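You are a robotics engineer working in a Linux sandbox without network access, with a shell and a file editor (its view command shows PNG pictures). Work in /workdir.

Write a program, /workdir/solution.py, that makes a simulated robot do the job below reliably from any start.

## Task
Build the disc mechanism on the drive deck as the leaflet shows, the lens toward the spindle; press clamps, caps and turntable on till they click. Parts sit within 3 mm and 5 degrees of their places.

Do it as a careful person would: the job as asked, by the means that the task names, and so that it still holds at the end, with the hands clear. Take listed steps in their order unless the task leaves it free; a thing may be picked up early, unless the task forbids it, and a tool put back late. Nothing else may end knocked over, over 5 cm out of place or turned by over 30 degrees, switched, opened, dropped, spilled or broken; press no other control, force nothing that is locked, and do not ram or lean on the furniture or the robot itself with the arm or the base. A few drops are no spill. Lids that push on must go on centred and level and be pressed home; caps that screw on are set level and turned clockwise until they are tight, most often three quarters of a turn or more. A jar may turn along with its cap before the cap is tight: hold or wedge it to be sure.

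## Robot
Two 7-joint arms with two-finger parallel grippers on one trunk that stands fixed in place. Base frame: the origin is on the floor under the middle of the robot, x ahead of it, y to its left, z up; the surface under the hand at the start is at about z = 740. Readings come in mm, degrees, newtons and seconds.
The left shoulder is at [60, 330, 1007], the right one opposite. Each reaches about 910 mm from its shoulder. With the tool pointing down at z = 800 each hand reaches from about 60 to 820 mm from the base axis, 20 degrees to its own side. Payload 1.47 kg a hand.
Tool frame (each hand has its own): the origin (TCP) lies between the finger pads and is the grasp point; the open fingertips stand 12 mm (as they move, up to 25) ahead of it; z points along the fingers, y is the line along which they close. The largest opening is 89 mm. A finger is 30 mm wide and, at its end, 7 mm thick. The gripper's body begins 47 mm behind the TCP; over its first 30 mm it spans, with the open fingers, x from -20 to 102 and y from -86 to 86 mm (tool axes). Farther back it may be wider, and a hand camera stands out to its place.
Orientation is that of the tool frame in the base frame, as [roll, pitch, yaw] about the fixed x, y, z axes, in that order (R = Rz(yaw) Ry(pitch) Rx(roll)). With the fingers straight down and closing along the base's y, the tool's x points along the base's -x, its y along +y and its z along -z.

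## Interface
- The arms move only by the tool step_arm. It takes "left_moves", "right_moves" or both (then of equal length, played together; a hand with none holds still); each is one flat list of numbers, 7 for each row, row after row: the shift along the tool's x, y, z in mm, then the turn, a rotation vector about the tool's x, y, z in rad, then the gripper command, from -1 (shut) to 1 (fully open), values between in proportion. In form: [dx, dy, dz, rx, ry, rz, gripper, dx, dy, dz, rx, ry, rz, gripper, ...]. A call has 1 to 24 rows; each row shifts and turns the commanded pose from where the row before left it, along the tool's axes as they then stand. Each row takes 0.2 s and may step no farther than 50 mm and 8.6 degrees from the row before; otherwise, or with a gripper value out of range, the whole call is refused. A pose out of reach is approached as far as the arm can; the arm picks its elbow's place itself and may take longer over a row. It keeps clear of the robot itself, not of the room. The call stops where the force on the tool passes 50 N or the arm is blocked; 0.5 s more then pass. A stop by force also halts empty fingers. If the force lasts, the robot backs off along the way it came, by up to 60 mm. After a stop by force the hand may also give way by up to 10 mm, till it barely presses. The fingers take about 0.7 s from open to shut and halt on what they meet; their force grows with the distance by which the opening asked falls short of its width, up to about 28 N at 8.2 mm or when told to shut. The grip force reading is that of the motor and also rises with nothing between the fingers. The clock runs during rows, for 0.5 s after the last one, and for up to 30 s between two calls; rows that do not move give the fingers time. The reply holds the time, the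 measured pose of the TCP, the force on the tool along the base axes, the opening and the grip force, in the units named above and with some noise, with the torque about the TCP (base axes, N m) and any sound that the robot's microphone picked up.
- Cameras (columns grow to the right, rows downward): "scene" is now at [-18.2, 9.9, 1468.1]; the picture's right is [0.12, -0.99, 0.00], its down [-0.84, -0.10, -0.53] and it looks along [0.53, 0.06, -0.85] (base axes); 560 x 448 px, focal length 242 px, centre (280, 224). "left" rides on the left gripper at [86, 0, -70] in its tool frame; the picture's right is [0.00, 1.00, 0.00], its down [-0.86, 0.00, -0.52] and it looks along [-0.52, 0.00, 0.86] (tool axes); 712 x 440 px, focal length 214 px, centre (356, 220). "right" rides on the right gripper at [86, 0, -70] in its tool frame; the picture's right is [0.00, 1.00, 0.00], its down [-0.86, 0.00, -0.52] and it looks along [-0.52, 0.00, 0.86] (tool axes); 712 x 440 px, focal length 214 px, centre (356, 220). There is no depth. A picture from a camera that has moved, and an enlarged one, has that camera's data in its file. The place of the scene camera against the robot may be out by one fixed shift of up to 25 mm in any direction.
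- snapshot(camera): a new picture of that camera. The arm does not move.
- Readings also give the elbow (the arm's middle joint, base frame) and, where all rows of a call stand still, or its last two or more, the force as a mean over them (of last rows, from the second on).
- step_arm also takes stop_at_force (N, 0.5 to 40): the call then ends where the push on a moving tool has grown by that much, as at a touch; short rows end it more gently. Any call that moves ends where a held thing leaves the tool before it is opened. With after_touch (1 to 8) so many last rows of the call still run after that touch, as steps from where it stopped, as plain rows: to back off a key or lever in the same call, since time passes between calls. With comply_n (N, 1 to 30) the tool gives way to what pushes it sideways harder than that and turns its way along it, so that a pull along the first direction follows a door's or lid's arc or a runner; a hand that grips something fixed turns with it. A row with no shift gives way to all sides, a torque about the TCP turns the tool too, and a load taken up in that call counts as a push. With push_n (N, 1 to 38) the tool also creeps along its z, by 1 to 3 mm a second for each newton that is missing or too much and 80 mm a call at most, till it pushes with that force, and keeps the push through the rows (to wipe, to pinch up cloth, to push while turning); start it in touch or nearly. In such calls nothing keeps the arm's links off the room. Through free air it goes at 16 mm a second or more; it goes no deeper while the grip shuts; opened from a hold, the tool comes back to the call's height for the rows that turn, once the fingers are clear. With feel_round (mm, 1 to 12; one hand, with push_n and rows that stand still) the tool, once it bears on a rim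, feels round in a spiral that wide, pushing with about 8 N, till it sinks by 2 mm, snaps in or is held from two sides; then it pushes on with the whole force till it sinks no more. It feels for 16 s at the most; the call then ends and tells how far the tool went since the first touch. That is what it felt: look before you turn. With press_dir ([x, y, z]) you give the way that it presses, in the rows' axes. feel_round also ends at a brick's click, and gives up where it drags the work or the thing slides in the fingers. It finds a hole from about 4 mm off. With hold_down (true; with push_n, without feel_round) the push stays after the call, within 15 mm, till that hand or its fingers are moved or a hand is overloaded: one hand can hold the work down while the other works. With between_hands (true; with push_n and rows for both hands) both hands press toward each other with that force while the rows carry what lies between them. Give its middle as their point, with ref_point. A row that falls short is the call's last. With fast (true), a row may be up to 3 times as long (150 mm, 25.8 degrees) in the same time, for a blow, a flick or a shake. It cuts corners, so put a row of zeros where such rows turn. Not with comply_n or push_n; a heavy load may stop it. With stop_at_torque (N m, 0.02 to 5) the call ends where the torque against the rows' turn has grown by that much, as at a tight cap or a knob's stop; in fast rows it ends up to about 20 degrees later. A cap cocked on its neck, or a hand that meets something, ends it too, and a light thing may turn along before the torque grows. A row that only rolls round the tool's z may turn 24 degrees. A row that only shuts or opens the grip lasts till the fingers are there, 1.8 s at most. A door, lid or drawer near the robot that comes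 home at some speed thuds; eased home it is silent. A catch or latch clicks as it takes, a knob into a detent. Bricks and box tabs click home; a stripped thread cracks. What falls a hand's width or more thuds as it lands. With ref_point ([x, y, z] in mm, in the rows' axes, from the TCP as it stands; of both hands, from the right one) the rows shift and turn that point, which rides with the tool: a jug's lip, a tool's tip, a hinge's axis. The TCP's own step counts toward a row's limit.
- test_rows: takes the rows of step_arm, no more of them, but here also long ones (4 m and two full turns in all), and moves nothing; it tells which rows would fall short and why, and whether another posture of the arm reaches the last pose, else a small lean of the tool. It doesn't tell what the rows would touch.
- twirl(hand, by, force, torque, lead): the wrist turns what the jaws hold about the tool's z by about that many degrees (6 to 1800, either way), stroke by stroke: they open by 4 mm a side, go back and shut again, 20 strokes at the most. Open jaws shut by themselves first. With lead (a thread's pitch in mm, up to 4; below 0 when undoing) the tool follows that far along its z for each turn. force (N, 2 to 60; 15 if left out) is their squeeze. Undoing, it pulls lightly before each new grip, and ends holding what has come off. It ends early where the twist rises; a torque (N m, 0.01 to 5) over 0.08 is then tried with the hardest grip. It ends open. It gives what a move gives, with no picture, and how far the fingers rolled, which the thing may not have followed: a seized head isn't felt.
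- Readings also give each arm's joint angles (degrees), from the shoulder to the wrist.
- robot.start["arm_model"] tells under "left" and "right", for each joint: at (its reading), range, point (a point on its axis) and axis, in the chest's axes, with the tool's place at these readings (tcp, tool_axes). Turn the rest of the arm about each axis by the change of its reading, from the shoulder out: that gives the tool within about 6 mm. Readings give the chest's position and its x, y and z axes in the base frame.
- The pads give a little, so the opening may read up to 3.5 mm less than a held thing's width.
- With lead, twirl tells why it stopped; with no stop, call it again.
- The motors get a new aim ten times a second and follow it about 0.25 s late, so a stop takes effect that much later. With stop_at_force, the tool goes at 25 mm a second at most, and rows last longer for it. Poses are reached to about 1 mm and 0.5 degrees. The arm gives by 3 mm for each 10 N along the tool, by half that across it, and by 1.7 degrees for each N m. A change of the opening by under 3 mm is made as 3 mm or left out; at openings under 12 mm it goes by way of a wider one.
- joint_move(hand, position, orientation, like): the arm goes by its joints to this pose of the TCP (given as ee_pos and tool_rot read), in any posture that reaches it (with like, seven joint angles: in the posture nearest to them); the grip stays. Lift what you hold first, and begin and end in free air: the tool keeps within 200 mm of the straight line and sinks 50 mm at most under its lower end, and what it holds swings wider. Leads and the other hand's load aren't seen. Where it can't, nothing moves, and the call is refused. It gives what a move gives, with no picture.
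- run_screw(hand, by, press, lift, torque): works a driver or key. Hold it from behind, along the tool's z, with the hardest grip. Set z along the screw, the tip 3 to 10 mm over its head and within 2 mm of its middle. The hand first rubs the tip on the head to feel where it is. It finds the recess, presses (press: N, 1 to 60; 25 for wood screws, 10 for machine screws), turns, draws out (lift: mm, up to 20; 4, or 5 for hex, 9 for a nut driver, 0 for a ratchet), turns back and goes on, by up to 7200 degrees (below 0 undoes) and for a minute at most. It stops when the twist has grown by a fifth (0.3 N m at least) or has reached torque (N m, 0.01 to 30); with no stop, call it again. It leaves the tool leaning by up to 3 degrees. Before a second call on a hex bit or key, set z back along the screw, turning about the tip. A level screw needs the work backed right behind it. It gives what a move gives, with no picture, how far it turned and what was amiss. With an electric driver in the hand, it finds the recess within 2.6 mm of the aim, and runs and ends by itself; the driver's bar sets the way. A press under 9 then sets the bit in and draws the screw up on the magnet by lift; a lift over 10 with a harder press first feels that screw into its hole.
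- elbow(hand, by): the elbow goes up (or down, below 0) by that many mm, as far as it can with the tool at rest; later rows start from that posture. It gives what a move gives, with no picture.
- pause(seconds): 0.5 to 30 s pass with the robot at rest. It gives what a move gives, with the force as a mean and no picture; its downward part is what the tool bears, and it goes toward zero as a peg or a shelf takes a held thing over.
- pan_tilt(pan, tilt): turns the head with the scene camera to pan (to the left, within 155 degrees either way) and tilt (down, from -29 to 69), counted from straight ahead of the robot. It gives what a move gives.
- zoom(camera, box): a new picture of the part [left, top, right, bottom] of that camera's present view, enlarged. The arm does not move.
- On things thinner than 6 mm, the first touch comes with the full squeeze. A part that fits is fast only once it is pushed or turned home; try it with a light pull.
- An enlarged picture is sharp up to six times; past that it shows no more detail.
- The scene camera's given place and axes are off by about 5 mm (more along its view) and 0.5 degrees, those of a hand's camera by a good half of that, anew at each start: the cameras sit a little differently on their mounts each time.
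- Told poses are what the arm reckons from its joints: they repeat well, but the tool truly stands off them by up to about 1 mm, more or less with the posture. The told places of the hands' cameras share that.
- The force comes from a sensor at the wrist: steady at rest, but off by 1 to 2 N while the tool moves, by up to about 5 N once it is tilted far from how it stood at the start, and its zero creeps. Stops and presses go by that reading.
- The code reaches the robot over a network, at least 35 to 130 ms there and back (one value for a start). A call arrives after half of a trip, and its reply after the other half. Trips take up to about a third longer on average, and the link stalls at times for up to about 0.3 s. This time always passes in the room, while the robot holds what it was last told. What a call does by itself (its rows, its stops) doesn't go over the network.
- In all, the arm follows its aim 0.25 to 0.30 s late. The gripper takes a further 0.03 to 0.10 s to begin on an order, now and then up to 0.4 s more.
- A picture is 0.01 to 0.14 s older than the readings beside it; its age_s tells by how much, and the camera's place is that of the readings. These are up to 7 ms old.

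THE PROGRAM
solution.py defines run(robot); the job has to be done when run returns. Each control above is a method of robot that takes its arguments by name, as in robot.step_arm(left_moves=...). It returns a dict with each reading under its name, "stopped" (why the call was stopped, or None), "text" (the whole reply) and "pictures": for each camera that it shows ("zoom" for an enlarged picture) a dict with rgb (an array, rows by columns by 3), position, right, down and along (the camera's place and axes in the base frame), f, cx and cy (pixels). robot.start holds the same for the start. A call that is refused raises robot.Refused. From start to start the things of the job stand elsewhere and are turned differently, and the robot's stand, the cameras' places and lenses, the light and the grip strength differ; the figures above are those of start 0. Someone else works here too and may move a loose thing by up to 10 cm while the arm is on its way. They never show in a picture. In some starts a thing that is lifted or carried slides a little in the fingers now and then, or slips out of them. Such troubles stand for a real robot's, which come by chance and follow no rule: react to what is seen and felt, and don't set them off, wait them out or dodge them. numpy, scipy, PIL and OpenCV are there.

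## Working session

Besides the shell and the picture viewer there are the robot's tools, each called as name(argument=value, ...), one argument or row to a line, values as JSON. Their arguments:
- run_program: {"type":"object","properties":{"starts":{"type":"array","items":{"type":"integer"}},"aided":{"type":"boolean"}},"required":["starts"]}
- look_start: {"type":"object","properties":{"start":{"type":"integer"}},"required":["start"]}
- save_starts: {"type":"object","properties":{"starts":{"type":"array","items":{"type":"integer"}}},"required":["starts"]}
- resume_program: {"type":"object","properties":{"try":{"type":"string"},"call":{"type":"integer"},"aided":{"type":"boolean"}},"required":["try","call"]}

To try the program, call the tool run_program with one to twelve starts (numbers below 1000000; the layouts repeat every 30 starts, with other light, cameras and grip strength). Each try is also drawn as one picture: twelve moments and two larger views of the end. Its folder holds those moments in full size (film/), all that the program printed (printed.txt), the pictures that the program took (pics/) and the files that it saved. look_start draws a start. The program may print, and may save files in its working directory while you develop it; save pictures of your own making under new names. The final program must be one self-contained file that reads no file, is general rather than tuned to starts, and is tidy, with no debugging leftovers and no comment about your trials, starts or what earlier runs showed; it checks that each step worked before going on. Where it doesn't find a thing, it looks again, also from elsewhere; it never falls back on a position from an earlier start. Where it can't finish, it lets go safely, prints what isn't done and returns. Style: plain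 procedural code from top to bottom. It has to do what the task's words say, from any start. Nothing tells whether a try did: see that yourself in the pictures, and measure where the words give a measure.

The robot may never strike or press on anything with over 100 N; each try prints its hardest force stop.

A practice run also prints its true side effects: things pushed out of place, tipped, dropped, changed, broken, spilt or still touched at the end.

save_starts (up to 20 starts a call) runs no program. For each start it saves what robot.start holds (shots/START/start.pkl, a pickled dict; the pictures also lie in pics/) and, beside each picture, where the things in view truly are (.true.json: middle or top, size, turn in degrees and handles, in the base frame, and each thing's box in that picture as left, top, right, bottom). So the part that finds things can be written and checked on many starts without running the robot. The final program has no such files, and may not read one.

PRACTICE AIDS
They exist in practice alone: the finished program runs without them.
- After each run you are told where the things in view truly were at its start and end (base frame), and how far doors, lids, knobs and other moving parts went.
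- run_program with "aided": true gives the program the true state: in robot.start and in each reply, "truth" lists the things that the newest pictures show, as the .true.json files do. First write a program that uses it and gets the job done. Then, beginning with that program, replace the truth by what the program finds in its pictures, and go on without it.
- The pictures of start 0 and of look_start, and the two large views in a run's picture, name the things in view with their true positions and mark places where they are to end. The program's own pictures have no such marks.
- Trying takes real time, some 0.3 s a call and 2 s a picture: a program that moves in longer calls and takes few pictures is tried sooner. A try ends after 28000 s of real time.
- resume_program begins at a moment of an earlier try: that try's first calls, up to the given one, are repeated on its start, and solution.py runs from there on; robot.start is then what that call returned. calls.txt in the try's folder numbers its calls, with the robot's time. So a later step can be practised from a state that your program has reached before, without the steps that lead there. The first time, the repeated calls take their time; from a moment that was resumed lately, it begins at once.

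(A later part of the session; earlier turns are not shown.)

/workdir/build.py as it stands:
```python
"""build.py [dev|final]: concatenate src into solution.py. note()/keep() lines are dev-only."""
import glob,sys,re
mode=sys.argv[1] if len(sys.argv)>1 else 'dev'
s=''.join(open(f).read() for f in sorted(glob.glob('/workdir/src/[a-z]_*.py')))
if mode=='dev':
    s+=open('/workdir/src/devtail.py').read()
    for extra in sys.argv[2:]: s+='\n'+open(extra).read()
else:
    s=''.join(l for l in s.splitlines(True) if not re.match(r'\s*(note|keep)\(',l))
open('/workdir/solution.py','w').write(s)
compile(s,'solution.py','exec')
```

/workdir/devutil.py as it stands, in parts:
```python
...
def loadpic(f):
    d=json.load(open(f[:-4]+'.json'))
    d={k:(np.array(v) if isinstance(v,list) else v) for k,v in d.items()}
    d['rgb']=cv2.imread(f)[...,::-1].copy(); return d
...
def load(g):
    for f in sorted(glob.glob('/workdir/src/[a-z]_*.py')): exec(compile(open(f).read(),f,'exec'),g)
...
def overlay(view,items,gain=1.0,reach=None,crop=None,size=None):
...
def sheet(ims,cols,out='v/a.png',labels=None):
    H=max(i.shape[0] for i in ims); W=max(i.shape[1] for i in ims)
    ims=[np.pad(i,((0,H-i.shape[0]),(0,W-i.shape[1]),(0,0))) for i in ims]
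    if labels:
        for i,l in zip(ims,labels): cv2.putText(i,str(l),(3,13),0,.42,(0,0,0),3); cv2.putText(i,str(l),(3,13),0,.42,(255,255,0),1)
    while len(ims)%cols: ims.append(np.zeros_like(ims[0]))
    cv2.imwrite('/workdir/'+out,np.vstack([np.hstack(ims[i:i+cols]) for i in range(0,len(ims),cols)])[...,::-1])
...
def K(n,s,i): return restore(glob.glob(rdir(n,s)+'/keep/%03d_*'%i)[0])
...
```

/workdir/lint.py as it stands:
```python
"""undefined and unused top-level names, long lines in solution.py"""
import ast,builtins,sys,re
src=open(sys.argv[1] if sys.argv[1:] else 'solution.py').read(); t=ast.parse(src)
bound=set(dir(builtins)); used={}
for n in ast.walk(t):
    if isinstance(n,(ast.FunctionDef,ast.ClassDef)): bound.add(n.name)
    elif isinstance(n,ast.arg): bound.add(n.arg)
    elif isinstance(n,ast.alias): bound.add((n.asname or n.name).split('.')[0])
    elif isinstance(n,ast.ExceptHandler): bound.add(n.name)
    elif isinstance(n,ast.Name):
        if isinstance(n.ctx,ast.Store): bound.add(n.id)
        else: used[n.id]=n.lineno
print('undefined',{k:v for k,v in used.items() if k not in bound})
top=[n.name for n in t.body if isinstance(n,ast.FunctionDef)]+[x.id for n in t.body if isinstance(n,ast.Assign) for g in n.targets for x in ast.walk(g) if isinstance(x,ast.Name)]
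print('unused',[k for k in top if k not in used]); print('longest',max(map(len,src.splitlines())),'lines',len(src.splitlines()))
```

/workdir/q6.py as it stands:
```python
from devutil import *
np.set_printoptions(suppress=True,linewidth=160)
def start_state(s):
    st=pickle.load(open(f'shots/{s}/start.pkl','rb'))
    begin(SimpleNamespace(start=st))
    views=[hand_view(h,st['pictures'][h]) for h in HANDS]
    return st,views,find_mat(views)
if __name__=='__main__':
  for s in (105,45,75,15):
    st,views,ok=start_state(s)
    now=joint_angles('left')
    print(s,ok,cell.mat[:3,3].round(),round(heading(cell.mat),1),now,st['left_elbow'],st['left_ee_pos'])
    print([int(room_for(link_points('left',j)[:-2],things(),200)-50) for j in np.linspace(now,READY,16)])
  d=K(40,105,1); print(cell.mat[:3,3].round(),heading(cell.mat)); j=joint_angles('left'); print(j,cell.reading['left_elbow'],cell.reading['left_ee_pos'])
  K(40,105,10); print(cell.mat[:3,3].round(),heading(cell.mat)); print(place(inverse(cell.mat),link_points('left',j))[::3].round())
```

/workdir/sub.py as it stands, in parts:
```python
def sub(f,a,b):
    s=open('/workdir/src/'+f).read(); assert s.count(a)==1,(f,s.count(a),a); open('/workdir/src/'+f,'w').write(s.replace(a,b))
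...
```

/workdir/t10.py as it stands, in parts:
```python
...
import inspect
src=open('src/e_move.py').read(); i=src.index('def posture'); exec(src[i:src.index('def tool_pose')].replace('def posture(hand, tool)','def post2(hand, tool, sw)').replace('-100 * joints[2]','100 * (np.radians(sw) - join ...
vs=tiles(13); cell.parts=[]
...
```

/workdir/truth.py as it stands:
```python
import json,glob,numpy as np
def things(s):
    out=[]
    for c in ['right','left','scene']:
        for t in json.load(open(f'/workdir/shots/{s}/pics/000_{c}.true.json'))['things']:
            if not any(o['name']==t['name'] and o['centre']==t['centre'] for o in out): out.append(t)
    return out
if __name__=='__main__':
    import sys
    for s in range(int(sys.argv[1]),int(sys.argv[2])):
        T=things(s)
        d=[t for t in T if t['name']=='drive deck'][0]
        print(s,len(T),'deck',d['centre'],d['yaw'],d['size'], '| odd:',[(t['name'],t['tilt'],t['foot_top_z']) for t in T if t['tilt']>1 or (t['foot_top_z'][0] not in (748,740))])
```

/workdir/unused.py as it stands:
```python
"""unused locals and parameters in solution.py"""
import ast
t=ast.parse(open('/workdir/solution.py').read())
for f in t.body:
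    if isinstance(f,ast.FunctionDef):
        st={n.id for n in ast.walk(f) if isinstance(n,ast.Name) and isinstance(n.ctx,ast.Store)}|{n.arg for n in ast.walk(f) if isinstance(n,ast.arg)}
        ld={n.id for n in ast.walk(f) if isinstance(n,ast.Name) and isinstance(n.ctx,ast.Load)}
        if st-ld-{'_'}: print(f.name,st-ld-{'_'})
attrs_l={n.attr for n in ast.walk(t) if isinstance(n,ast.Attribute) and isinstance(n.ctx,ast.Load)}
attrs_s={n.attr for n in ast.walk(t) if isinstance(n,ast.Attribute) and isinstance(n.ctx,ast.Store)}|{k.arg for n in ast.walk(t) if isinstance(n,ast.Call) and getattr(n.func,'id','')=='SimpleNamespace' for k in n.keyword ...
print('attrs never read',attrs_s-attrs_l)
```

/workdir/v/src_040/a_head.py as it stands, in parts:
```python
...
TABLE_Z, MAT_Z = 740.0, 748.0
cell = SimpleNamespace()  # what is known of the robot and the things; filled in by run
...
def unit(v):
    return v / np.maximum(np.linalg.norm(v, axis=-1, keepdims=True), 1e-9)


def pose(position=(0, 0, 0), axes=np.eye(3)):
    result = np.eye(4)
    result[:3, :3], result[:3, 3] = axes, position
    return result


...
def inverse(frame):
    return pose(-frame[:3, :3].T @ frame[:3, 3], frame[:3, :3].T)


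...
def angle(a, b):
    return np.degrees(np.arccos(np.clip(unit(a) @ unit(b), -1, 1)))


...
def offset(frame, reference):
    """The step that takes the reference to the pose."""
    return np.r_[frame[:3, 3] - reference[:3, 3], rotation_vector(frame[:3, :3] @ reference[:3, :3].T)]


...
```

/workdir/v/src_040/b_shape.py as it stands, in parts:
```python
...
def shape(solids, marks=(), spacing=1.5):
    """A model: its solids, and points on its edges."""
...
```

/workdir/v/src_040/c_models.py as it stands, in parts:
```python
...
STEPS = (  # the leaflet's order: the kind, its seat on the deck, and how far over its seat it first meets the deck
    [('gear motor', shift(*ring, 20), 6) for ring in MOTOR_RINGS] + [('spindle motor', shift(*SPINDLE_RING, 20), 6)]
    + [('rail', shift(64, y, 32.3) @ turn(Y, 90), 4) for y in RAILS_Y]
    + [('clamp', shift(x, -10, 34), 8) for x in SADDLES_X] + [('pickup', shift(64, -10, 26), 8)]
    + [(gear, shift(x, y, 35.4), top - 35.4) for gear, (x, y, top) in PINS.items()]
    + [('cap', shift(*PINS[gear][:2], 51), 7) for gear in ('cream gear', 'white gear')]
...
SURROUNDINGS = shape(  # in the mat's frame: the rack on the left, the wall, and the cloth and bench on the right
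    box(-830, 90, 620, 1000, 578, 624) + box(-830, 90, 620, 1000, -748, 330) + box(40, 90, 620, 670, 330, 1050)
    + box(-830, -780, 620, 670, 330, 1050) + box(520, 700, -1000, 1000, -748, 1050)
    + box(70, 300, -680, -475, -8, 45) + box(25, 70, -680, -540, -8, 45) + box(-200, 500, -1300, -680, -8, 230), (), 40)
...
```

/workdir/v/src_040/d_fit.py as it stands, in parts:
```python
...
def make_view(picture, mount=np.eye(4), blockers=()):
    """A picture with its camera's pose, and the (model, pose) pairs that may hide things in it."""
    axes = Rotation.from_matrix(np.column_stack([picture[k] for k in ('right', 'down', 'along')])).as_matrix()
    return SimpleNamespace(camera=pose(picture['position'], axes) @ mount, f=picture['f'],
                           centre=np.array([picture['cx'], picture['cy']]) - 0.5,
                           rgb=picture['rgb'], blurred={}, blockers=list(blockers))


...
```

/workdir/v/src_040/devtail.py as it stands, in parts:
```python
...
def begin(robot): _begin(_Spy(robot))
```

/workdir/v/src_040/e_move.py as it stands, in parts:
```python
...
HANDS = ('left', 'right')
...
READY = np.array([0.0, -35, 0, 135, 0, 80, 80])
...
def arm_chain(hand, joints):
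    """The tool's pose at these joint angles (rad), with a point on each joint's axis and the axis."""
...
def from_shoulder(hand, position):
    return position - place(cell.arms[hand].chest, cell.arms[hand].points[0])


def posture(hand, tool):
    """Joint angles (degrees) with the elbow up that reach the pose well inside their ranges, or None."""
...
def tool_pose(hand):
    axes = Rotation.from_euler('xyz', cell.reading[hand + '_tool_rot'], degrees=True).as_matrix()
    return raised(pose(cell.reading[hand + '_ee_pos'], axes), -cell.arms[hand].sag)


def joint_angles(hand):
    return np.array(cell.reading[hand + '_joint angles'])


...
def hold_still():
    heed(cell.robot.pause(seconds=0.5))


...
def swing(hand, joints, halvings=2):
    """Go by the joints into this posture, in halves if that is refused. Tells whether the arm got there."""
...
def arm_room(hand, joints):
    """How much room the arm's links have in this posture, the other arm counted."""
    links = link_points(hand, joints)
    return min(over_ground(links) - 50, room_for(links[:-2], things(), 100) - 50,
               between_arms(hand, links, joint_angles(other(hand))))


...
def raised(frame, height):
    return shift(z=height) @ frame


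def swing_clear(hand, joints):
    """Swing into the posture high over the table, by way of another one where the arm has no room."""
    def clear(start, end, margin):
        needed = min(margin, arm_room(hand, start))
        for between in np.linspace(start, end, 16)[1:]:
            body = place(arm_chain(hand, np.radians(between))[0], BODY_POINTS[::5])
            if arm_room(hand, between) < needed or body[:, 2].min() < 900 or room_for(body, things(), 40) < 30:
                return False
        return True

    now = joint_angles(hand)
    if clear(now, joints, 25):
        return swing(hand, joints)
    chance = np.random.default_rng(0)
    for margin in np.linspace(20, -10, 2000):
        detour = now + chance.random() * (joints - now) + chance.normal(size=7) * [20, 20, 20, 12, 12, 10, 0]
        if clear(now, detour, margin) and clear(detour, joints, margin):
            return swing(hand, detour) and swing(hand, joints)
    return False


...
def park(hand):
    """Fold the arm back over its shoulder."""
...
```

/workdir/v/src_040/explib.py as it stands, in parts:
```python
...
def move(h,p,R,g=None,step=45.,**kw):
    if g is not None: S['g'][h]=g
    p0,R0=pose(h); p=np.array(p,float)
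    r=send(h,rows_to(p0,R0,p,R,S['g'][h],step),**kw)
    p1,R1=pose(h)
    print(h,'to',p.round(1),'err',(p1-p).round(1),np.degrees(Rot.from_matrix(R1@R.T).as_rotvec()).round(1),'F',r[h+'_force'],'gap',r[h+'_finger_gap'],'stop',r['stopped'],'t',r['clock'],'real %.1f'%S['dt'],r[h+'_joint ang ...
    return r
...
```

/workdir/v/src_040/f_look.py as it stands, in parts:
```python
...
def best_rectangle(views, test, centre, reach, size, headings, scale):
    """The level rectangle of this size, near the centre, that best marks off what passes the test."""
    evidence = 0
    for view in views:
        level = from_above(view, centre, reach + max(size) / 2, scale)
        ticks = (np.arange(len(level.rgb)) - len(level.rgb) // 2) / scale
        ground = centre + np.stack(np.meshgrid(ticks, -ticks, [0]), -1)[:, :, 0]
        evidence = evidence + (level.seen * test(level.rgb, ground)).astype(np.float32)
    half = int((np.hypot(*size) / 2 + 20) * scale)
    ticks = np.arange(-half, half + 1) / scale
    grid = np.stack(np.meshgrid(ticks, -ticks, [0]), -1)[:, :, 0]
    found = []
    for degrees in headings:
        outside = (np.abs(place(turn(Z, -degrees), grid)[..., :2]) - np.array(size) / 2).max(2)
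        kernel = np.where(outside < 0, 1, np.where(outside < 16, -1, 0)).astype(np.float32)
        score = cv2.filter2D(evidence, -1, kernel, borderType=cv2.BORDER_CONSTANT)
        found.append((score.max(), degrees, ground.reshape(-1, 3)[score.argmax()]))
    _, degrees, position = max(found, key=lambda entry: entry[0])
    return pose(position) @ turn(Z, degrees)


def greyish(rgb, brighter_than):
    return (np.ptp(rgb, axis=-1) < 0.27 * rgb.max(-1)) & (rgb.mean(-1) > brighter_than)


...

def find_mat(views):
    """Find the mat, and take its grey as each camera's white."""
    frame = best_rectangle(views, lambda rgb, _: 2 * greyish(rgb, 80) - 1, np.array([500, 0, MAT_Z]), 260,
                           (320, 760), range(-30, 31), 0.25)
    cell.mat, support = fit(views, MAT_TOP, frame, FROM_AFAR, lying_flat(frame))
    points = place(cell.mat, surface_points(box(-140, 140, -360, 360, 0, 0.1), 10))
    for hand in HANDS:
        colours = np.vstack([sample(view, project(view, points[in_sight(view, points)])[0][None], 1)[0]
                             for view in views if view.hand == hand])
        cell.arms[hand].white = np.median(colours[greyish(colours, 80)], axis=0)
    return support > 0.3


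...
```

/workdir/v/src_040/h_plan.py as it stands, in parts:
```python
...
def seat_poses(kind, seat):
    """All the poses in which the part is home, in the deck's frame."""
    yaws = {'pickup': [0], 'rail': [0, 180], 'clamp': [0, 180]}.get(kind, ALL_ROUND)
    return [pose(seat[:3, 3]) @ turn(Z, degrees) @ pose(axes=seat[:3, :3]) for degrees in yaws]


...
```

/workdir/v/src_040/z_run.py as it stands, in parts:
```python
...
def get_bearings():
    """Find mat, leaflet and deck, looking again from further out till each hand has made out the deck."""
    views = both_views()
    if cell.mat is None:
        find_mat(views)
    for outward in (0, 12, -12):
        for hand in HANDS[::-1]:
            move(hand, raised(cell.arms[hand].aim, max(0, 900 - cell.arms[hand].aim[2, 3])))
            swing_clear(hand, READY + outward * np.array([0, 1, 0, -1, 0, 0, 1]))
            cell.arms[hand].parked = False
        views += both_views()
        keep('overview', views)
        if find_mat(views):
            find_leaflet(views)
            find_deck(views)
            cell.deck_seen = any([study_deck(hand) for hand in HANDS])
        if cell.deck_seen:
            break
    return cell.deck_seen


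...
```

```bash
cd /workdir && export OMP_NUM_THREADS=1 OPENBLAS_NUM_THREADS=1 && cat > e1.py <<'EOF'
from sub import *
sub('d_fit.py',"rgb=picture['rgb'], blurred={}, blockers=list(blockers))","rgb=picture['rgb'], blurred={}, blockers=list(blockers), hand=None)")
sub('f_look.py',"""    frame = best_rectangle(views, lambda rgb, _: 2 * greyish(rgb, 80) - 1, np.array([500, 0, MAT_Z]), 260,
""","""    scene = make_view(cell.robot.start['pictures']['scene'])
    frame = best_rectangle(views + [scene], lambda rgb, _: 2 * greyish(rgb, 80) - 1, np.array([500, 0, MAT_Z]), 260,
""")
sub('f_look.py',"""        found.append((score.max(), degrees,""","""        score[np.linalg.norm(ground - centre, axis=2) > reach] = -np.inf
        found.append((score.max(), degrees,""")
sub('f_look.py',"The level rectangle of this size, near the centre, that","The level rectangle of this size, within reach of the centre, that")
sub('e_move.py','''def swing_clear(hand, joints):''','''def gain_room(hand):
    """Draw an arm that stands close to something straight away from it."""
    joints = now = joint_angles(hand)
    for _ in range(25):
        room = arm_room(hand, joints)
        if room < 40:
            joints = joints + unit(np.array([arm_room(hand, joints + step) - room for step in np.eye(7)]))
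    if joints is not now:
        swing(hand, joints)


def swing_clear(hand, joints):''')
sub('e_move.py','np.linspace(20, -10, 2000)','np.linspace(25, -5, 2000)')
sub('z_run.py','''            swing_clear(hand, READY + outward''','''            gain_room(hand)
            swing_clear(hand, READY + outward''')
EOF
python3 e1.py; cat > q7.py <<'EOF'
from q6 import *
import devutil
def fake_swing(hand,joints,halvings=2):
    now=joint_angles(hand); rooms=[int(arm_room(hand,j)) for j in np.linspace(now,joints,30)]
    path=np.array([arm_chain(hand,np.radians(j))[0][:3,3] for j in np.linspace(now,joints,30)])
    LOG.append('%s %d/%d/%d z%d'%(hand[0],rooms[0],min(rooms),rooms[-1],path[:,2].min())+('' if np.allclose(joints,READY) else ' d'+str((joints-now).round().astype(int))))
    cell.reading={**cell.reading,hand+'_joint angles':joints}; return True
devutil.swing=fake_swing
S=list(map(int,sys.argv[1:])) or sorted(int(os.path.basename(d)) for d in glob.glob('shots/*') if os.path.basename(d).isdigit())
for s in S:
    st,views,ok=start_state(s); LOG=[]; t=time.time()
    true=pickle.load(open(f'v/mat_{s%30}.pkl','rb')); res=[]
    for h in HANDS[::-1]: gain_room(h); res.append(swing_clear(h,READY))
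    err=np.linalg.norm(cell.mat[:3,3]-true[:3,3])
    if len(LOG)>2 or err>9 or not ok or not all(res): print(s,ok,'err %.0f'%err,res,'%.0fs'%(time.time()-t),' | '.join(LOG))
EOF
timeout 570 python3 q7.py
```

```text
2 True err 0 [True, True] 1s r 50/50/50 z1047 | l 9/9/36 z1012 d[ 5 -5 -4  4  0  0  0] | l 36/22/50 z1012 d[-103  -17   63   32   27  -15  201] | l 50/50/50 z1047
12 True err 20 [True, True] 0s r 50/50/50 z1012 | l 50/50/50 z1003
15 True err 0 [True, True] 0s r 50/50/50 z1003 | l -21/-21/44 z1037 d[ 1 11  2  2  0  0  0] | l 44/42/50 z1037
16 True err 0 [True, True] 0s r 50/50/50 z1047 | l 21/21/46 z1002 d[1 4 1 0 0 0 0] | l 46/35/50 z1002
19 True err 0 [True, True] 0s r 50/50/50 z1001 | l 18/18/41 z1077 d[0 4 1 1 0 0 0] | l 41/41/50 z1047
45 True err 4 [True, True] 0s r 50/50/50 z1025 | l -8/-8/46 z1048 d[1 9 1 2 0 0 0] | l 46/44/50 z1047
105 True err 0 [True, True] 2s r 50/50/50 z1041 | l -10/-10/36 z1019 d[ 4 -9 -5  3  0  0  0] | l 36/23/35 z1019 d[-64  -8  29  28  36  -4  98] | l 35/19/50 z1033
122 True err 4 [True, True] 0s r 50/50/50 z1014 | l 38/38/43 z1092 d[0 1 0 0 0 0 0] | l 43/43/50 z1046
128 True err 13 [True, True] 0s r 50/50/50 z1040 | l 50/50/50 z1047
135 True err 8 [True, True] 0s r 50/50/50 z1015 | l 33/33/45 z1077 d[0 2 0 0 0 0 0] | l 45/43/50 z1047
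152 True err 5 [True, True] 0s r 50/50/50 z1047 | l 2/2/41 z1046 d[3 6 1 1 0 0 0] | l 41/27/50 z1046
315 True err 8 [True, True] 0s r 50/50/50 z1045 | l -3/-3/45 z995 d[5 8 1 3 0 0 0] | l 45/42/50 z995 d[-63  14  36  -3  26  10 134] | l 50/50/50 z1027
```

```bash
cd /workdir && export OMP_NUM_THREADS=1 OPENBLAS_NUM_THREADS=1 && python3 - <<'EOF'
from sub import *
sub('e_move.py','if room < 40:','if room < 30:')
sub('e_move.py','np.linspace(start, end, 16)[1:]','np.linspace(start, end, 24)[1:]')
EOF
python3 q7.py 2 15 105 152 315 16 19; cat > x1.py <<'EOF'

def run(robot):
    begin(robot)
    print(get_bearings(), cell.mat[:3,3].round(), cell.deck[:3,3].round(), [l for l in cell.reading['text'].splitlines() if 'press' in l or 'stops' in l])
    park('left'); hold_still()
    cell.robot.pan_tilt(pan=85, tilt=25); cell.robot.snapshot(camera='scene')
    print(open('log.txt').read().count('leant'))
EOF
python3 build.py dev x1.py
```

```text
2 True err 0 [True, True] 0s r 50/50/50 z1047 | l 9/9/31 z1030 d[ 1 -6 -3  2  0  0  0] | l 31/26/34 z1021 d[-58  -5  23  25  32  -3 166] | l 34/23/50 z1021
15 True err 0 [True, True] 0s r 50/50/50 z1003 | l -21/-21/31 z1045 d[1 9 2 2 0 0 0] | l 31/31/50 z1045
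105 True err 0 [True, True] 2s r 50/50/50 z1041 | l -10/-10/32 z1032 d[  1 -10  -3   1   0   0   0] | l 32/22/36 z1032 d[-63  -7  29  29  36  -4  98] | l 36/21/50 z1040
152 True err 5 [True, True] 0s r 50/50/50 z1047 | l 2/2/35 z1049 d[2 5 1 1 0 0 0] | l 35/35/50 z1046 d[-62  14  34   2  25   7 134] | l 50/50/50 z1046
315 True err 8 [True, True] 0s r 50/50/50 z1045 | l -3/-3/33 z1001 d[4 7 1 2 0 0 0] | l 33/31/50 z1001 d[-63  15  36  -2  26  10 134] | l 50/50/50 z1031
16 True err 0 [True, True] 0s r 50/50/50 z1047 | l 21/21/33 z1009 d[0 2 0 0 0 0 0] | l 33/26/50 z1009
19 True err 0 [True, True] 0s r 50/50/50 z1001 | l 18/18/35 z1082 d[0 3 1 0 0 0 0] | l 35/35/50 z1047
```

resume_program(
  try="040_start105",
  call=0,
)

```text
refused: call: 1 to 758 in that try
```

resume_program(
  try="040_start105",
  call=1,
)

```text
start 105: the program crashed; ended at 2 s after 3 calls; force stops 0; side effects: none; picture: runs/043_start105/film.png
truly, at the start (base frame, mm): drive deck middle [583.0, -28.0, 777.0], turned 16.0 degrees; silver spindle motor middle [316.0, 67.0, 756.0], turned -1.0 degrees; gold gear motor middle [627.0, -348.0, 755.0], turned 14.0 degrees; gold gear motor middle [564.0, -243.0, 759.0], turned 47.0 degrees; large cream gear middle [418.0, -87.0, 755.0], turned 63.0 degrees; white gear middle [292.0, 299.0, 755.0], turned 14.0 degrees; orange gear middle [384.0, 441.0, 747.0], turned -82.0 degrees; small blue gear middle [496.0, 231.0, 755.0], turned 5.0 degrees; steel guide rail middle [620.0, -178.0, 750.0], turned 165.0 degrees; steel guide rail middle [722.0, -245.0, 750.0], turned -104.0 degrees; laser pickup middle [636.0, -279.0, 757.0], turned -168.0 degrees; red gear cap middle [471.0, 351.0, 754.0], turned -170.0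 degrees; red gear cap middle [490.0, 399.0, 754.0], turned -63.0 degrees; green rail clamp middle [490.0, -220.0, 752.0], turned 69.0 degrees; green rail clamp middle [431.0, -266.0, 752.0], turned -108.0 degrees; black turntable middle [316.0, 184.0, 755.0], turned -160.0 degrees
truly, at the end (base frame, mm): drive deck middle [583.0, -28.0, 777.0], turned 16.0 degrees; silver spindle motor middle [316.0, 67.0, 756.0], turned -1.0 degrees; gold gear motor middle [627.0, -348.0, 755.0], turned 14.0 degrees; gold gear motor middle [564.0, -243.0, 759.0], turned 47.0 degrees; large cream gear middle [418.0, -87.0, 755.0], turned 63.0 degrees; white gear middle [292.0, 299.0, 755.0], turned 14.0 degrees; orange gear middle [384.0, 441.0, 747.0], turned -82.0 degrees; small blue gear middle [496.0, 231.0, 755.0], turned 5.0 degrees; steel guide rail middle [620.0, -178.0, 750.0], turned 165.0 degrees; steel guide rail middle [722.0, -245.0, 750.0], turned -104.0 degrees; laser pickup middle [636.0, -279.0, 757.0], turned -168.0 degrees; red gear cap middle [471.0, 351.0, 754.0], turned -170.0 degrees; red gear cap middle [490.0, 399.0, 754.0], turned -63.0 degrees; green rail clamp middle [490.0, -220.0, 752.0], turned 69.0 degrees; green rail clamp middle [431.0, -266.0, 752.0], turned -108.0 degrees; black turntable middle [316.0, 184.0, 755.0], turned -160.0 degrees
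Traceback (most recent call last):
  File "solution.py", line 2145, in run
    print(get_bearings(), cell.mat[:3,3].round(), cell.deck[:3,3].round(), [l for l in cell.reading['text'].splitlines() if 'press' in l or 'stops' in l])
          ~~~~~~~~~~~~^^
  File "solution.py", line 2010, in get_bearings
    find_mat(views)
    ~~~~~~~~^^^^^^^
  File "solution.py", line 949, in find_mat
    scene = make_view(cell.robot.start['pictures']['scene'])
                      ~~~~~~~~~~~~~~~~~~~~~~~~~~~~^^^^^^^^^
KeyError: 'scene'
```

```bash
cd /workdir && python3 - <<'EOF'
from sub import *
sub('f_look.py',"    scene = make_view(cell.robot.start['pictures']['scene'])\n","")
sub('f_look.py','''def find_mat(views):
    """Find the mat, and take its grey as each camera's white."""''','''def find_mat(views, scene):
    """Find the mat, roughly with the help of the scene camera, and take its grey as each hand camera's white."""''')
sub('z_run.py',"""    if cell.mat is None:
        find_mat(views)""","""    scene = make_view(cell.robot.snapshot(camera='scene')['pictures']['scene'])
    if cell.mat is None:
        find_mat(views, scene)""")
sub('z_run.py',"if find_mat(views):","if find_mat(views, scene):")
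EOF
sed -i "s/return st,views,find_mat(views)/return st,views,find_mat(views,make_view(st['pictures']['scene']))/" q6.py; python3 build.py dev x1.py
```

```text
(no output)
```

resume_program(
  try="040_start105",
  call=1,
)

```text
start 105: the program ran to its end; ended at 83 s after 58 calls; force stops 0; side effects: none; picture: runs/044_start105/film.png
truly, at the start (base frame, mm): drive deck middle [583.0, -28.0, 777.0], turned 16.0 degrees; silver spindle motor middle [316.0, 67.0, 756.0], turned -1.0 degrees; gold gear motor middle [627.0, -348.0, 755.0], turned 14.0 degrees; gold gear motor middle [564.0, -243.0, 759.0], turned 47.0 degrees; large cream gear middle [418.0, -87.0, 755.0], turned 63.0 degrees; white gear middle [292.0, 299.0, 755.0], turned 14.0 degrees; orange gear middle [384.0, 441.0, 747.0], turned -82.0 degrees; small blue gear middle [496.0, 231.0, 755.0], turned 5.0 degrees; steel guide rail middle [620.0, -178.0, 750.0], turned 165.0 degrees; steel guide rail middle [722.0, -245.0, 750.0], turned -104.0 degrees; laser pickup middle [636.0, -279.0, 757.0], turned -168.0 degrees; red gear cap middle [471.0, 351.0, 754.0], turned -170.0 degrees; red gear cap middle [490.0, 399.0, 754.0], turned -63.0 degrees; green rail clamp middle [490.0, -220.0, 752.0], turned 69.0 degrees; green rail clamp middle [431.0, -266.0, 752.0], turned -108.0 degrees; black turntable middle [316.0, 184.0, 755.0], turned -160.0 degrees
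truly, at the end (base frame, mm): drive deck middle [583.0, -28.0, 777.0], turned 16.0 degrees; silver spindle motor middle [316.0, 67.0, 756.0], turned -1.0 degrees; large cream gear middle [418.0, -87.0, 755.0], turned 63.0 degrees; white gear middle [292.0, 299.0, 755.0], turned 14.0 degrees; orange gear middle [384.0, 441.0, 747.0], turned -82.0 degrees; small blue gear middle [496.0, 231.0, 755.0], turned 5.0 degrees; steel guide rail middle [620.0, -178.0, 750.0], turned 165.0 degrees; steel guide rail middle [722.0, -245.0, 750.0], turned -104.0 degrees; red gear cap middle [471.0, 351.0, 754.0], turned -170.0 degrees; red gear cap middle [490.0, 399.0, 754.0], turned -63.0 degrees; green rail clamp middle [490.0, -220.0, 752.0], turned 69.0 degrees; green rail clamp middle [431.0, -266.0, 752.0], turned -108.0 degrees; black turntable middle [316.0, 184.0, 755.0], turned -160.0 degrees; pale grey work mat middle [504.0, 23.0, 750.0], turned -76.0 degrees; mechanism leaflet middle [797.0, 81.0, 873.0], turned -76.0 degrees
True [507.  25. 748.] [583. -28. 748.] []
0
```

```bash
cd /workdir && export OMP_NUM_THREADS=1 && cat > q5.py <<'EOF'
from devutil import *
f=sorted(glob.glob('runs/044_start105/pics/*scene.png'))[-1]; print(f)
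K(44,105,1)
v=make_view(loadpic(f)); m=shape(SURROUNDINGS.solids[:4],(),12)
im=overlay(v,[(m,cell.mat)],1.3); sheet([cv2.resize(im,None,fx=1.8,fy=1.8)],1)
EOF
python3 q5.py; grep -n '!call' runs/020_start13/log.txt | grep leant | cut -c1-200;  grep -B6 -A2 leant runs/020_start13/log.txt | cut -c1-200
```

```text
runs/044_start105/pics/071_scene.png
272:1610/c779/k94   !call 779 step_arm stopped in row 6 (right hand): touch the right wrist leant on something, up to 7 N
1591/c768/k93 examine clamp 7.02 0.75 0.96 pose([463.37 -226.02 753.84] z[-0.85 0.50 -0.17] h-18.5) [-0.08 -0.80 1.34 | -2.99 -9.48 -2.03] 0
1591/c768/k93 plan right 26.70 62 False pose([451.36 -219.89 773.04] z[0.02 0.03 -1.00] h150.1)
1594/c771/k93 last look 0.69 [-0.66 0.58 -0.01 | -0.19 0.12 0.16]
1596/c773/k94 down [0.40 0.50 -0.23 | -0.10 0.17 -0.03] [0.00 -0.40 0.00]
1597/c774/k94 gripped 49.90 27.70 [0.00 -0.60 -0.30]
1599/c775/k94 set down pose([480.91 -232.75 772.17] z[-0.75 0.43 -0.50] h150.0) [-1.47 52.50 0.00 82.30 24.90 100.82 -159.83]
1610/c779/k94   !call 779 step_arm stopped in row 6 (right hand): touch the right wrist leant on something, up to 7 N
1610/c779/k94 touch [0.69 -0.05 0.83 | -0.14 -0.15 -0.21] [1.00 -0.60 0.70]
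1621/c789/k95 examine clamp 7.76 0.69 0.97 pose([472.49 -227.65 747.84] z[-0.00 0.00 1.00] h150.9) [0.45 0.32 -0.16 | -0.11 -0.25 -1.15] 0
```

View /workdir/v/a.png

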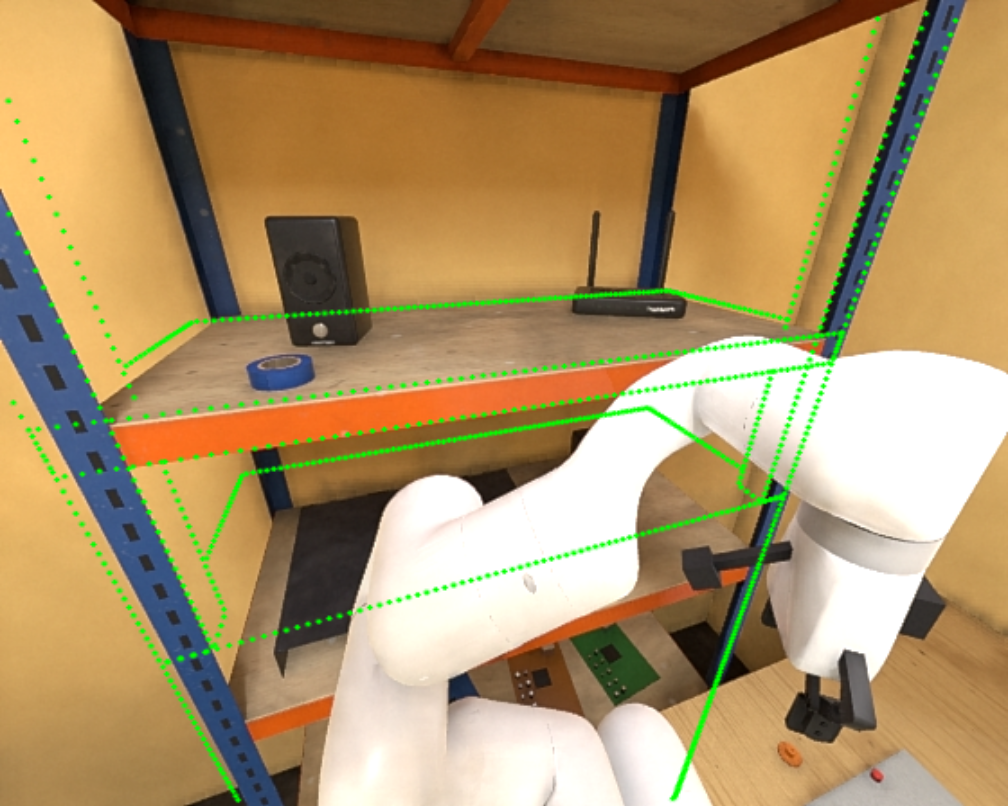

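```bash
cd /workdir && export OMP_NUM_THREADS=1 && grep -c 'is stretched' runs/0[234]*/log.txt | grep -v ':0' ; cat > q5.py <<'EOF'
from devutil import *
np.set_printoptions(suppress=True,linewidth=160)
d=K(40,101,84); a=cell.arms['left']; print(joint_angles('left'),tool_pose('left')[:3,3],posture('left',a.aim).round(), angle(a.aim[:3,2],-Z))
home=STEPS[10][1]
g=min((cell.deck@h@inverse(a.grip) for h in seat_poses('white gear',home)),key=lambda t:np.linalg.norm(offset(t,a.aim)[3:]))
for z in (0,25,32,60): j=posture('left',raised(g,z)); print(z,None if j is None else j.round(1))
js=[]
for f in glob.glob('runs/0[34]*/keep/*_deck.pkl')[::1]+glob.glob('runs/0[34]*/keep/*_last.pkl'):
    r=pickle.load(open(f,'rb'))['state']['reading']; js.append((min(r['left_joint angles'][3],r['right_joint angles'][3]),f))
js.sort(); print(len(js)); [print(j) for j in js[:14]]
EOF
python3 q5.py
```

```text
runs/020_start15/log.txt:1
runs/025_start41/log.txt:1
runs/031_start47/log.txt:1
runs/031_start71/log.txt:1
runs/037_start102/log.txt:1
runs/040_start101/log.txt:8
[27.1 66.   2.5 34.2 -2.4 79.9  2.9] [692.5         -4.3        846.85025992] [28. 65. -0. 35. -0. 79.  2.] 5.663293681020318e-06
0 [27.9 65.6 -0.  40.3 -0.  74.1  2.2]
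25 [27.9 65.2 -0.  37.  -0.  77.8  2.2]
32 [27.9 65.3 -0.  35.6 -0.  79.1  2.2]
60 None
1697
(29.9, 'runs/040_start101/keep/090_deck.pkl')
(29.9, 'runs/040_start101/keep/114_deck.pkl')
(31.5, 'runs/031_start71/keep/104_deck.pkl')
(33.1, 'runs/037_start93/keep/034_deck.pkl')
(34.2, 'runs/040_start101/keep/085_deck.pkl')
(34.5, 'runs/031_start71/keep/079_deck.pkl')
(34.7, 'runs/037_start93/keep/033_deck.pkl')
(34.7, 'runs/040_start101/keep/089_deck.pkl')
(35.9, 'runs/031_start47/keep/057_last.pkl')
(37.2, 'runs/031_start47/keep/078_last.pkl')
(37.6, 'runs/037_start102/keep/049_last.pkl')
(37.7, 'runs/031_start71/keep/080_deck.pkl')
(38.6, 'runs/031_start72/keep/054_last.pkl')
(39.7, 'runs/031_start71/keep/098_deck.pkl')
```

```bash
cd /workdir && export OMP_NUM_THREADS=1 && grep -h 'is stretched' runs/0[23]*/log.txt | cut -c1-60,100-220; awk -F/ '$2>="c599" && $2<="c622" && length($2)==4' runs/040_start101/log.txt | cut -c1-200; grep stretched runs/040_start101/log.txt | tail -1 | cut -c1-200; cat > x1.py <<'EOF'

def run(robot):
    begin(robot); d=_pk.load(open('/workdir/runs/040_start101/keep/084_held.pkl','rb')); d['state'].pop('reading'); vars(cell).update(d['state'])
    h='left'; arm=cell.arms[h]; hold_still(); a0=arm.aim.copy(); out=unit(from_shoulder(h,a0[:3,3])*[1,1,0])
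    for r in (-20,-14,-10,-8,-6,-4,-2,0,2,4):
        g=pose(r*out)@a0; move(h,g); j=posture(h,g)
        print(r,None if j is None else j[3].round(1),joint_angles(h)[3],offset(tool_pose(h),g)[:3].round(1),'stretched' in cell.reading['text'])
EOF
ls runs/040_start101/keep | sed -n 83,86p; python3 build.py dev x1.py
```

```text
967/c331/k51   !call 331 step_arm None left hand out of reacw 1 (row 1: the arm is stretched; short by 13.0 mm and 0.0 degrees)
1385/c717/k105   !call 717 step_arm None right hand out of r row 1 (row 1: the arm is stretched; short by 13.0 mm and 0.0 degrees)
1533/c563/k78   !call 563 step_arm None left hand out of reaow 2 (row 2: the arm is stretched; short by 25.0 mm and 0.0 degrees)
1455/c747/k105   !call 747 step_arm None right hand out of r row 1 (row 1: the arm is stretched; short by 24.0 mm and 0.0 degrees)
891/c368/k49   !call 368 step_arm None left hand out of reacw 3 (row 3: the arm is stretched; short by 23.0 mm and 0.0 degrees)
1220/c599/k87 down [-0.35 -0.25 0.38 | -0.00 0.00 -0.10] [0.70 0.00 -0.10]
1225/c601/k87 gripped 12.90 22.80 [0.70 0.10 0.10] [-0.05 0.15 0.18 | -0.00 0.00 0.20]
1232/c607/k87 in hand [0.67 0.67] [0.32 -0.23 0.03 | -0.01 0.46 0.00]
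1234/c609/k88 deck 0.65 [0.24 0.06 0.13 | 0.15 0.00 0.00]
1241/c612/k89 lowered [0.64 0.05 -0.01 | 0.26 0.17 -0.02] [0.70 0.30 1.60]
1247/c617/k89 deck 0.65 [-0.26 -0.05 -0.07 | 0.09 -0.04 0.04]
1248/c617/k90 sits [0.71 0.46 0.48] [0.08 0.19 0.19 | -0.24 0.37 0.00]
1248/c617/k91 STEP white gear True
1514/c794/k115   !call 794 step_arm None right hand out of reach, approached as far as the arm can: row 1 (row 1: the arm is stretched; short by 24.0 mm and 0.0 degrees)
083_last.pkl
084_held.pkl
085_deck.pkl
086_examine.pkl
```

resume_program(
  try="040_start101",
  call=570,
)

```text
start 101: the program ran to its end; ended at 759 s after 11 calls; force stops 0; side effects: dd sled is still touched; picture: runs/045_start101/film.png
truly, at the start (base frame, mm): drive deck middle [623.0, -13.0, 777.0], turned -26.0 degrees; silver spindle motor middle [589.0, -278.0, 760.0], turned -51.0 degrees; gold gear motor middle [465.0, -164.0, 759.0], turned -121.0 degrees; gold gear motor middle [446.0, -422.0, 759.0], turned 36.0 degrees; large cream gear middle [488.0, 333.0, 752.0], turned 175.0 degrees; white gear middle [675.0, 279.0, 755.0], turned 73.0 degrees; orange gear middle [500.0, 206.0, 755.0], turned -48.0 degrees; small blue gear middle [543.0, 276.0, 755.0], turned 135.0 degrees; steel guide rail middle [494.0, -183.0, 750.0], turned 88.0 degrees; steel guide rail middle [665.0, -331.0, 750.0], turned -123.0 degrees; laser pickup middle [445.0, -292.0, 757.0], turned -141.0 degrees; red gear cap middle [598.0, 228.0, 754.0], turned -78.0 degrees; red gear cap middle [588.0, 377.0, 746.0], turned -42.0 degrees; green rail clamp middle [636.0, -169.0, 752.0], turned -162.0 degrees; green rail clamp middle [576.0, -417.0, 752.0], turned -73.0 degrees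; black turntable middle [442.0, 205.0, 752.0], turned 36.0 degrees
truly, at the end (base frame, mm): drive deck middle [623.0, -13.0, 777.0], turned -26.0 degrees; silver spindle motor middle [621.0, -23.0, 780.0], turned -136.0 degrees; gold gear motor middle [525.0, -16.0, 779.0], turned -101.0 degrees; gold gear motor middle [718.0, -16.0, 779.0], turned 13.0 degrees; large cream gear middle [561.0, 24.0, 791.0], turned 133.0 degrees; white gear middle [699.0, -8.0, 824.0], turned 47.0 degrees; orange gear middle [546.0, -18.0, 791.0], turned -43.0 degrees; small blue gear middle [543.0, 276.0, 755.0], turned 135.0 degrees; steel guide rail middle [668.0, -68.0, 780.0], turned 154.0 degrees; steel guide rail middle [686.0, -32.0, 780.0], turned -26.0 degrees; laser pickup middle [676.0, -51.0, 783.0], turned -26.0 degrees; red gear cap middle [598.0, 228.0, 754.0], turned -78.0 degrees; red gear cap middle [588.0, 377.0, 746.0], turned -42.0 degrees; green rail clamp middle [646.0, -35.0, 789.0], turned 154.0 degrees; green rail clamp middle [707.0, -65.0, 789.0], turned 154.0 degrees; black turntable middle [442.0, 205.0, 752.0], turned 36.0 degrees
-20 54.1 53.5 [0.4 0.2 0.2] False
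-14 49.8 49.5 [-0.3  0.3 -0.3] False
-10 46.6 45.7 [-0.1 -0.5  0.1] False
-8 44.9 44.1 [ 0.5  0.7 -0. ] False
-6 42.9 42.2 [-0.   0.1  0.7] False
-4 40.8 39.7 [ 0.  -0.  -0.4] False
-2 38.3 37.9 [-0.7 -0.2 -0.1] False
0 35.4 34.5 [-0.7 -0.3 -0. ] False
2 31.7 30.7 [-0.4  0.6 -0.6] False
4 None 25.6 [-0.1 -0.2  0.4] False
```

```bash
cd /workdir && cat runs/02[4-6]*/log.txt runs/03[167]*/log.txt runs/040*/log.txt | grep -E '!call|!refused' | sed -E 's/^[^!]*!(call [0-9]+ )?//; s/-?[0-9]+(\.[0-9]+)?/N/g; s/(left|right)/H/g; s/( \/ )?hardest press of base, trunk or arm so far: N N//' | cut -c1-200 | sort | uniq -c | sort -rn | head -40
```

```text
    727 step_arm stopped in row N (H hand): touch 
    385 step_arm None 
    315 step_arm None heard: snap
     95 pause None 
     91 joint_move None 
     80 refused joint_move it found no way there; nothing moved
     73 step_arm stopped in row N (H hand): it sank and bears again, or is held from two sides the H tool went since the first touch: [N, N, N]
     19 step_arm None the H tool went since the first touch: [N, N, N]
     15 step_arm stopped in row N (H hand): the held thing H the tool 
     12 step_arm None H hand out of reach, approached as far as the arm can: row N (row N: the arm is stretched; short by N mm and N degrees)
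     10 joint_move stopped (H hand): the held thing H the tool 
      8 step_arm stopped in row N (H hand): it sank and bears again, or is held from two sides the H tool went since the first touch: [N, N, N] / heard: snap
      3 joint_move stopped (H hand): the held thing H the tool heard: thud
      2 step_arm stopped in row N (H hand): touch heard: snap
      2 joint_move stopped (H hand): the arm was blocked the H forearm leant on something, up to N N
      2 joint_move None the H forearm leant on something, up to N N
      1 step_arm stopped in row N (H hand): the held thing H the tool the H tool went since the first touch: [N, N, N]
      1 step_arm stopped in row N (H hand): the held thing H the tool heard: thud
      1 step_arm stopped in row N (H hand): the force on the tool passed its limit at N N (the readings are from after the stop) 
      1 step_arm None heard: thud
      1 pause None the H forearm leant on something, up to N N
```

```bash
cd /workdir && python3 build.py final && python3 lint.py; python3 unused.py; python3 build.py dev && rm -rf v/src_046 && cp -r src v/src_046
```

```text
undefined {}
unused ['run']
longest 120 lines 2064
attrs never read {None}
```

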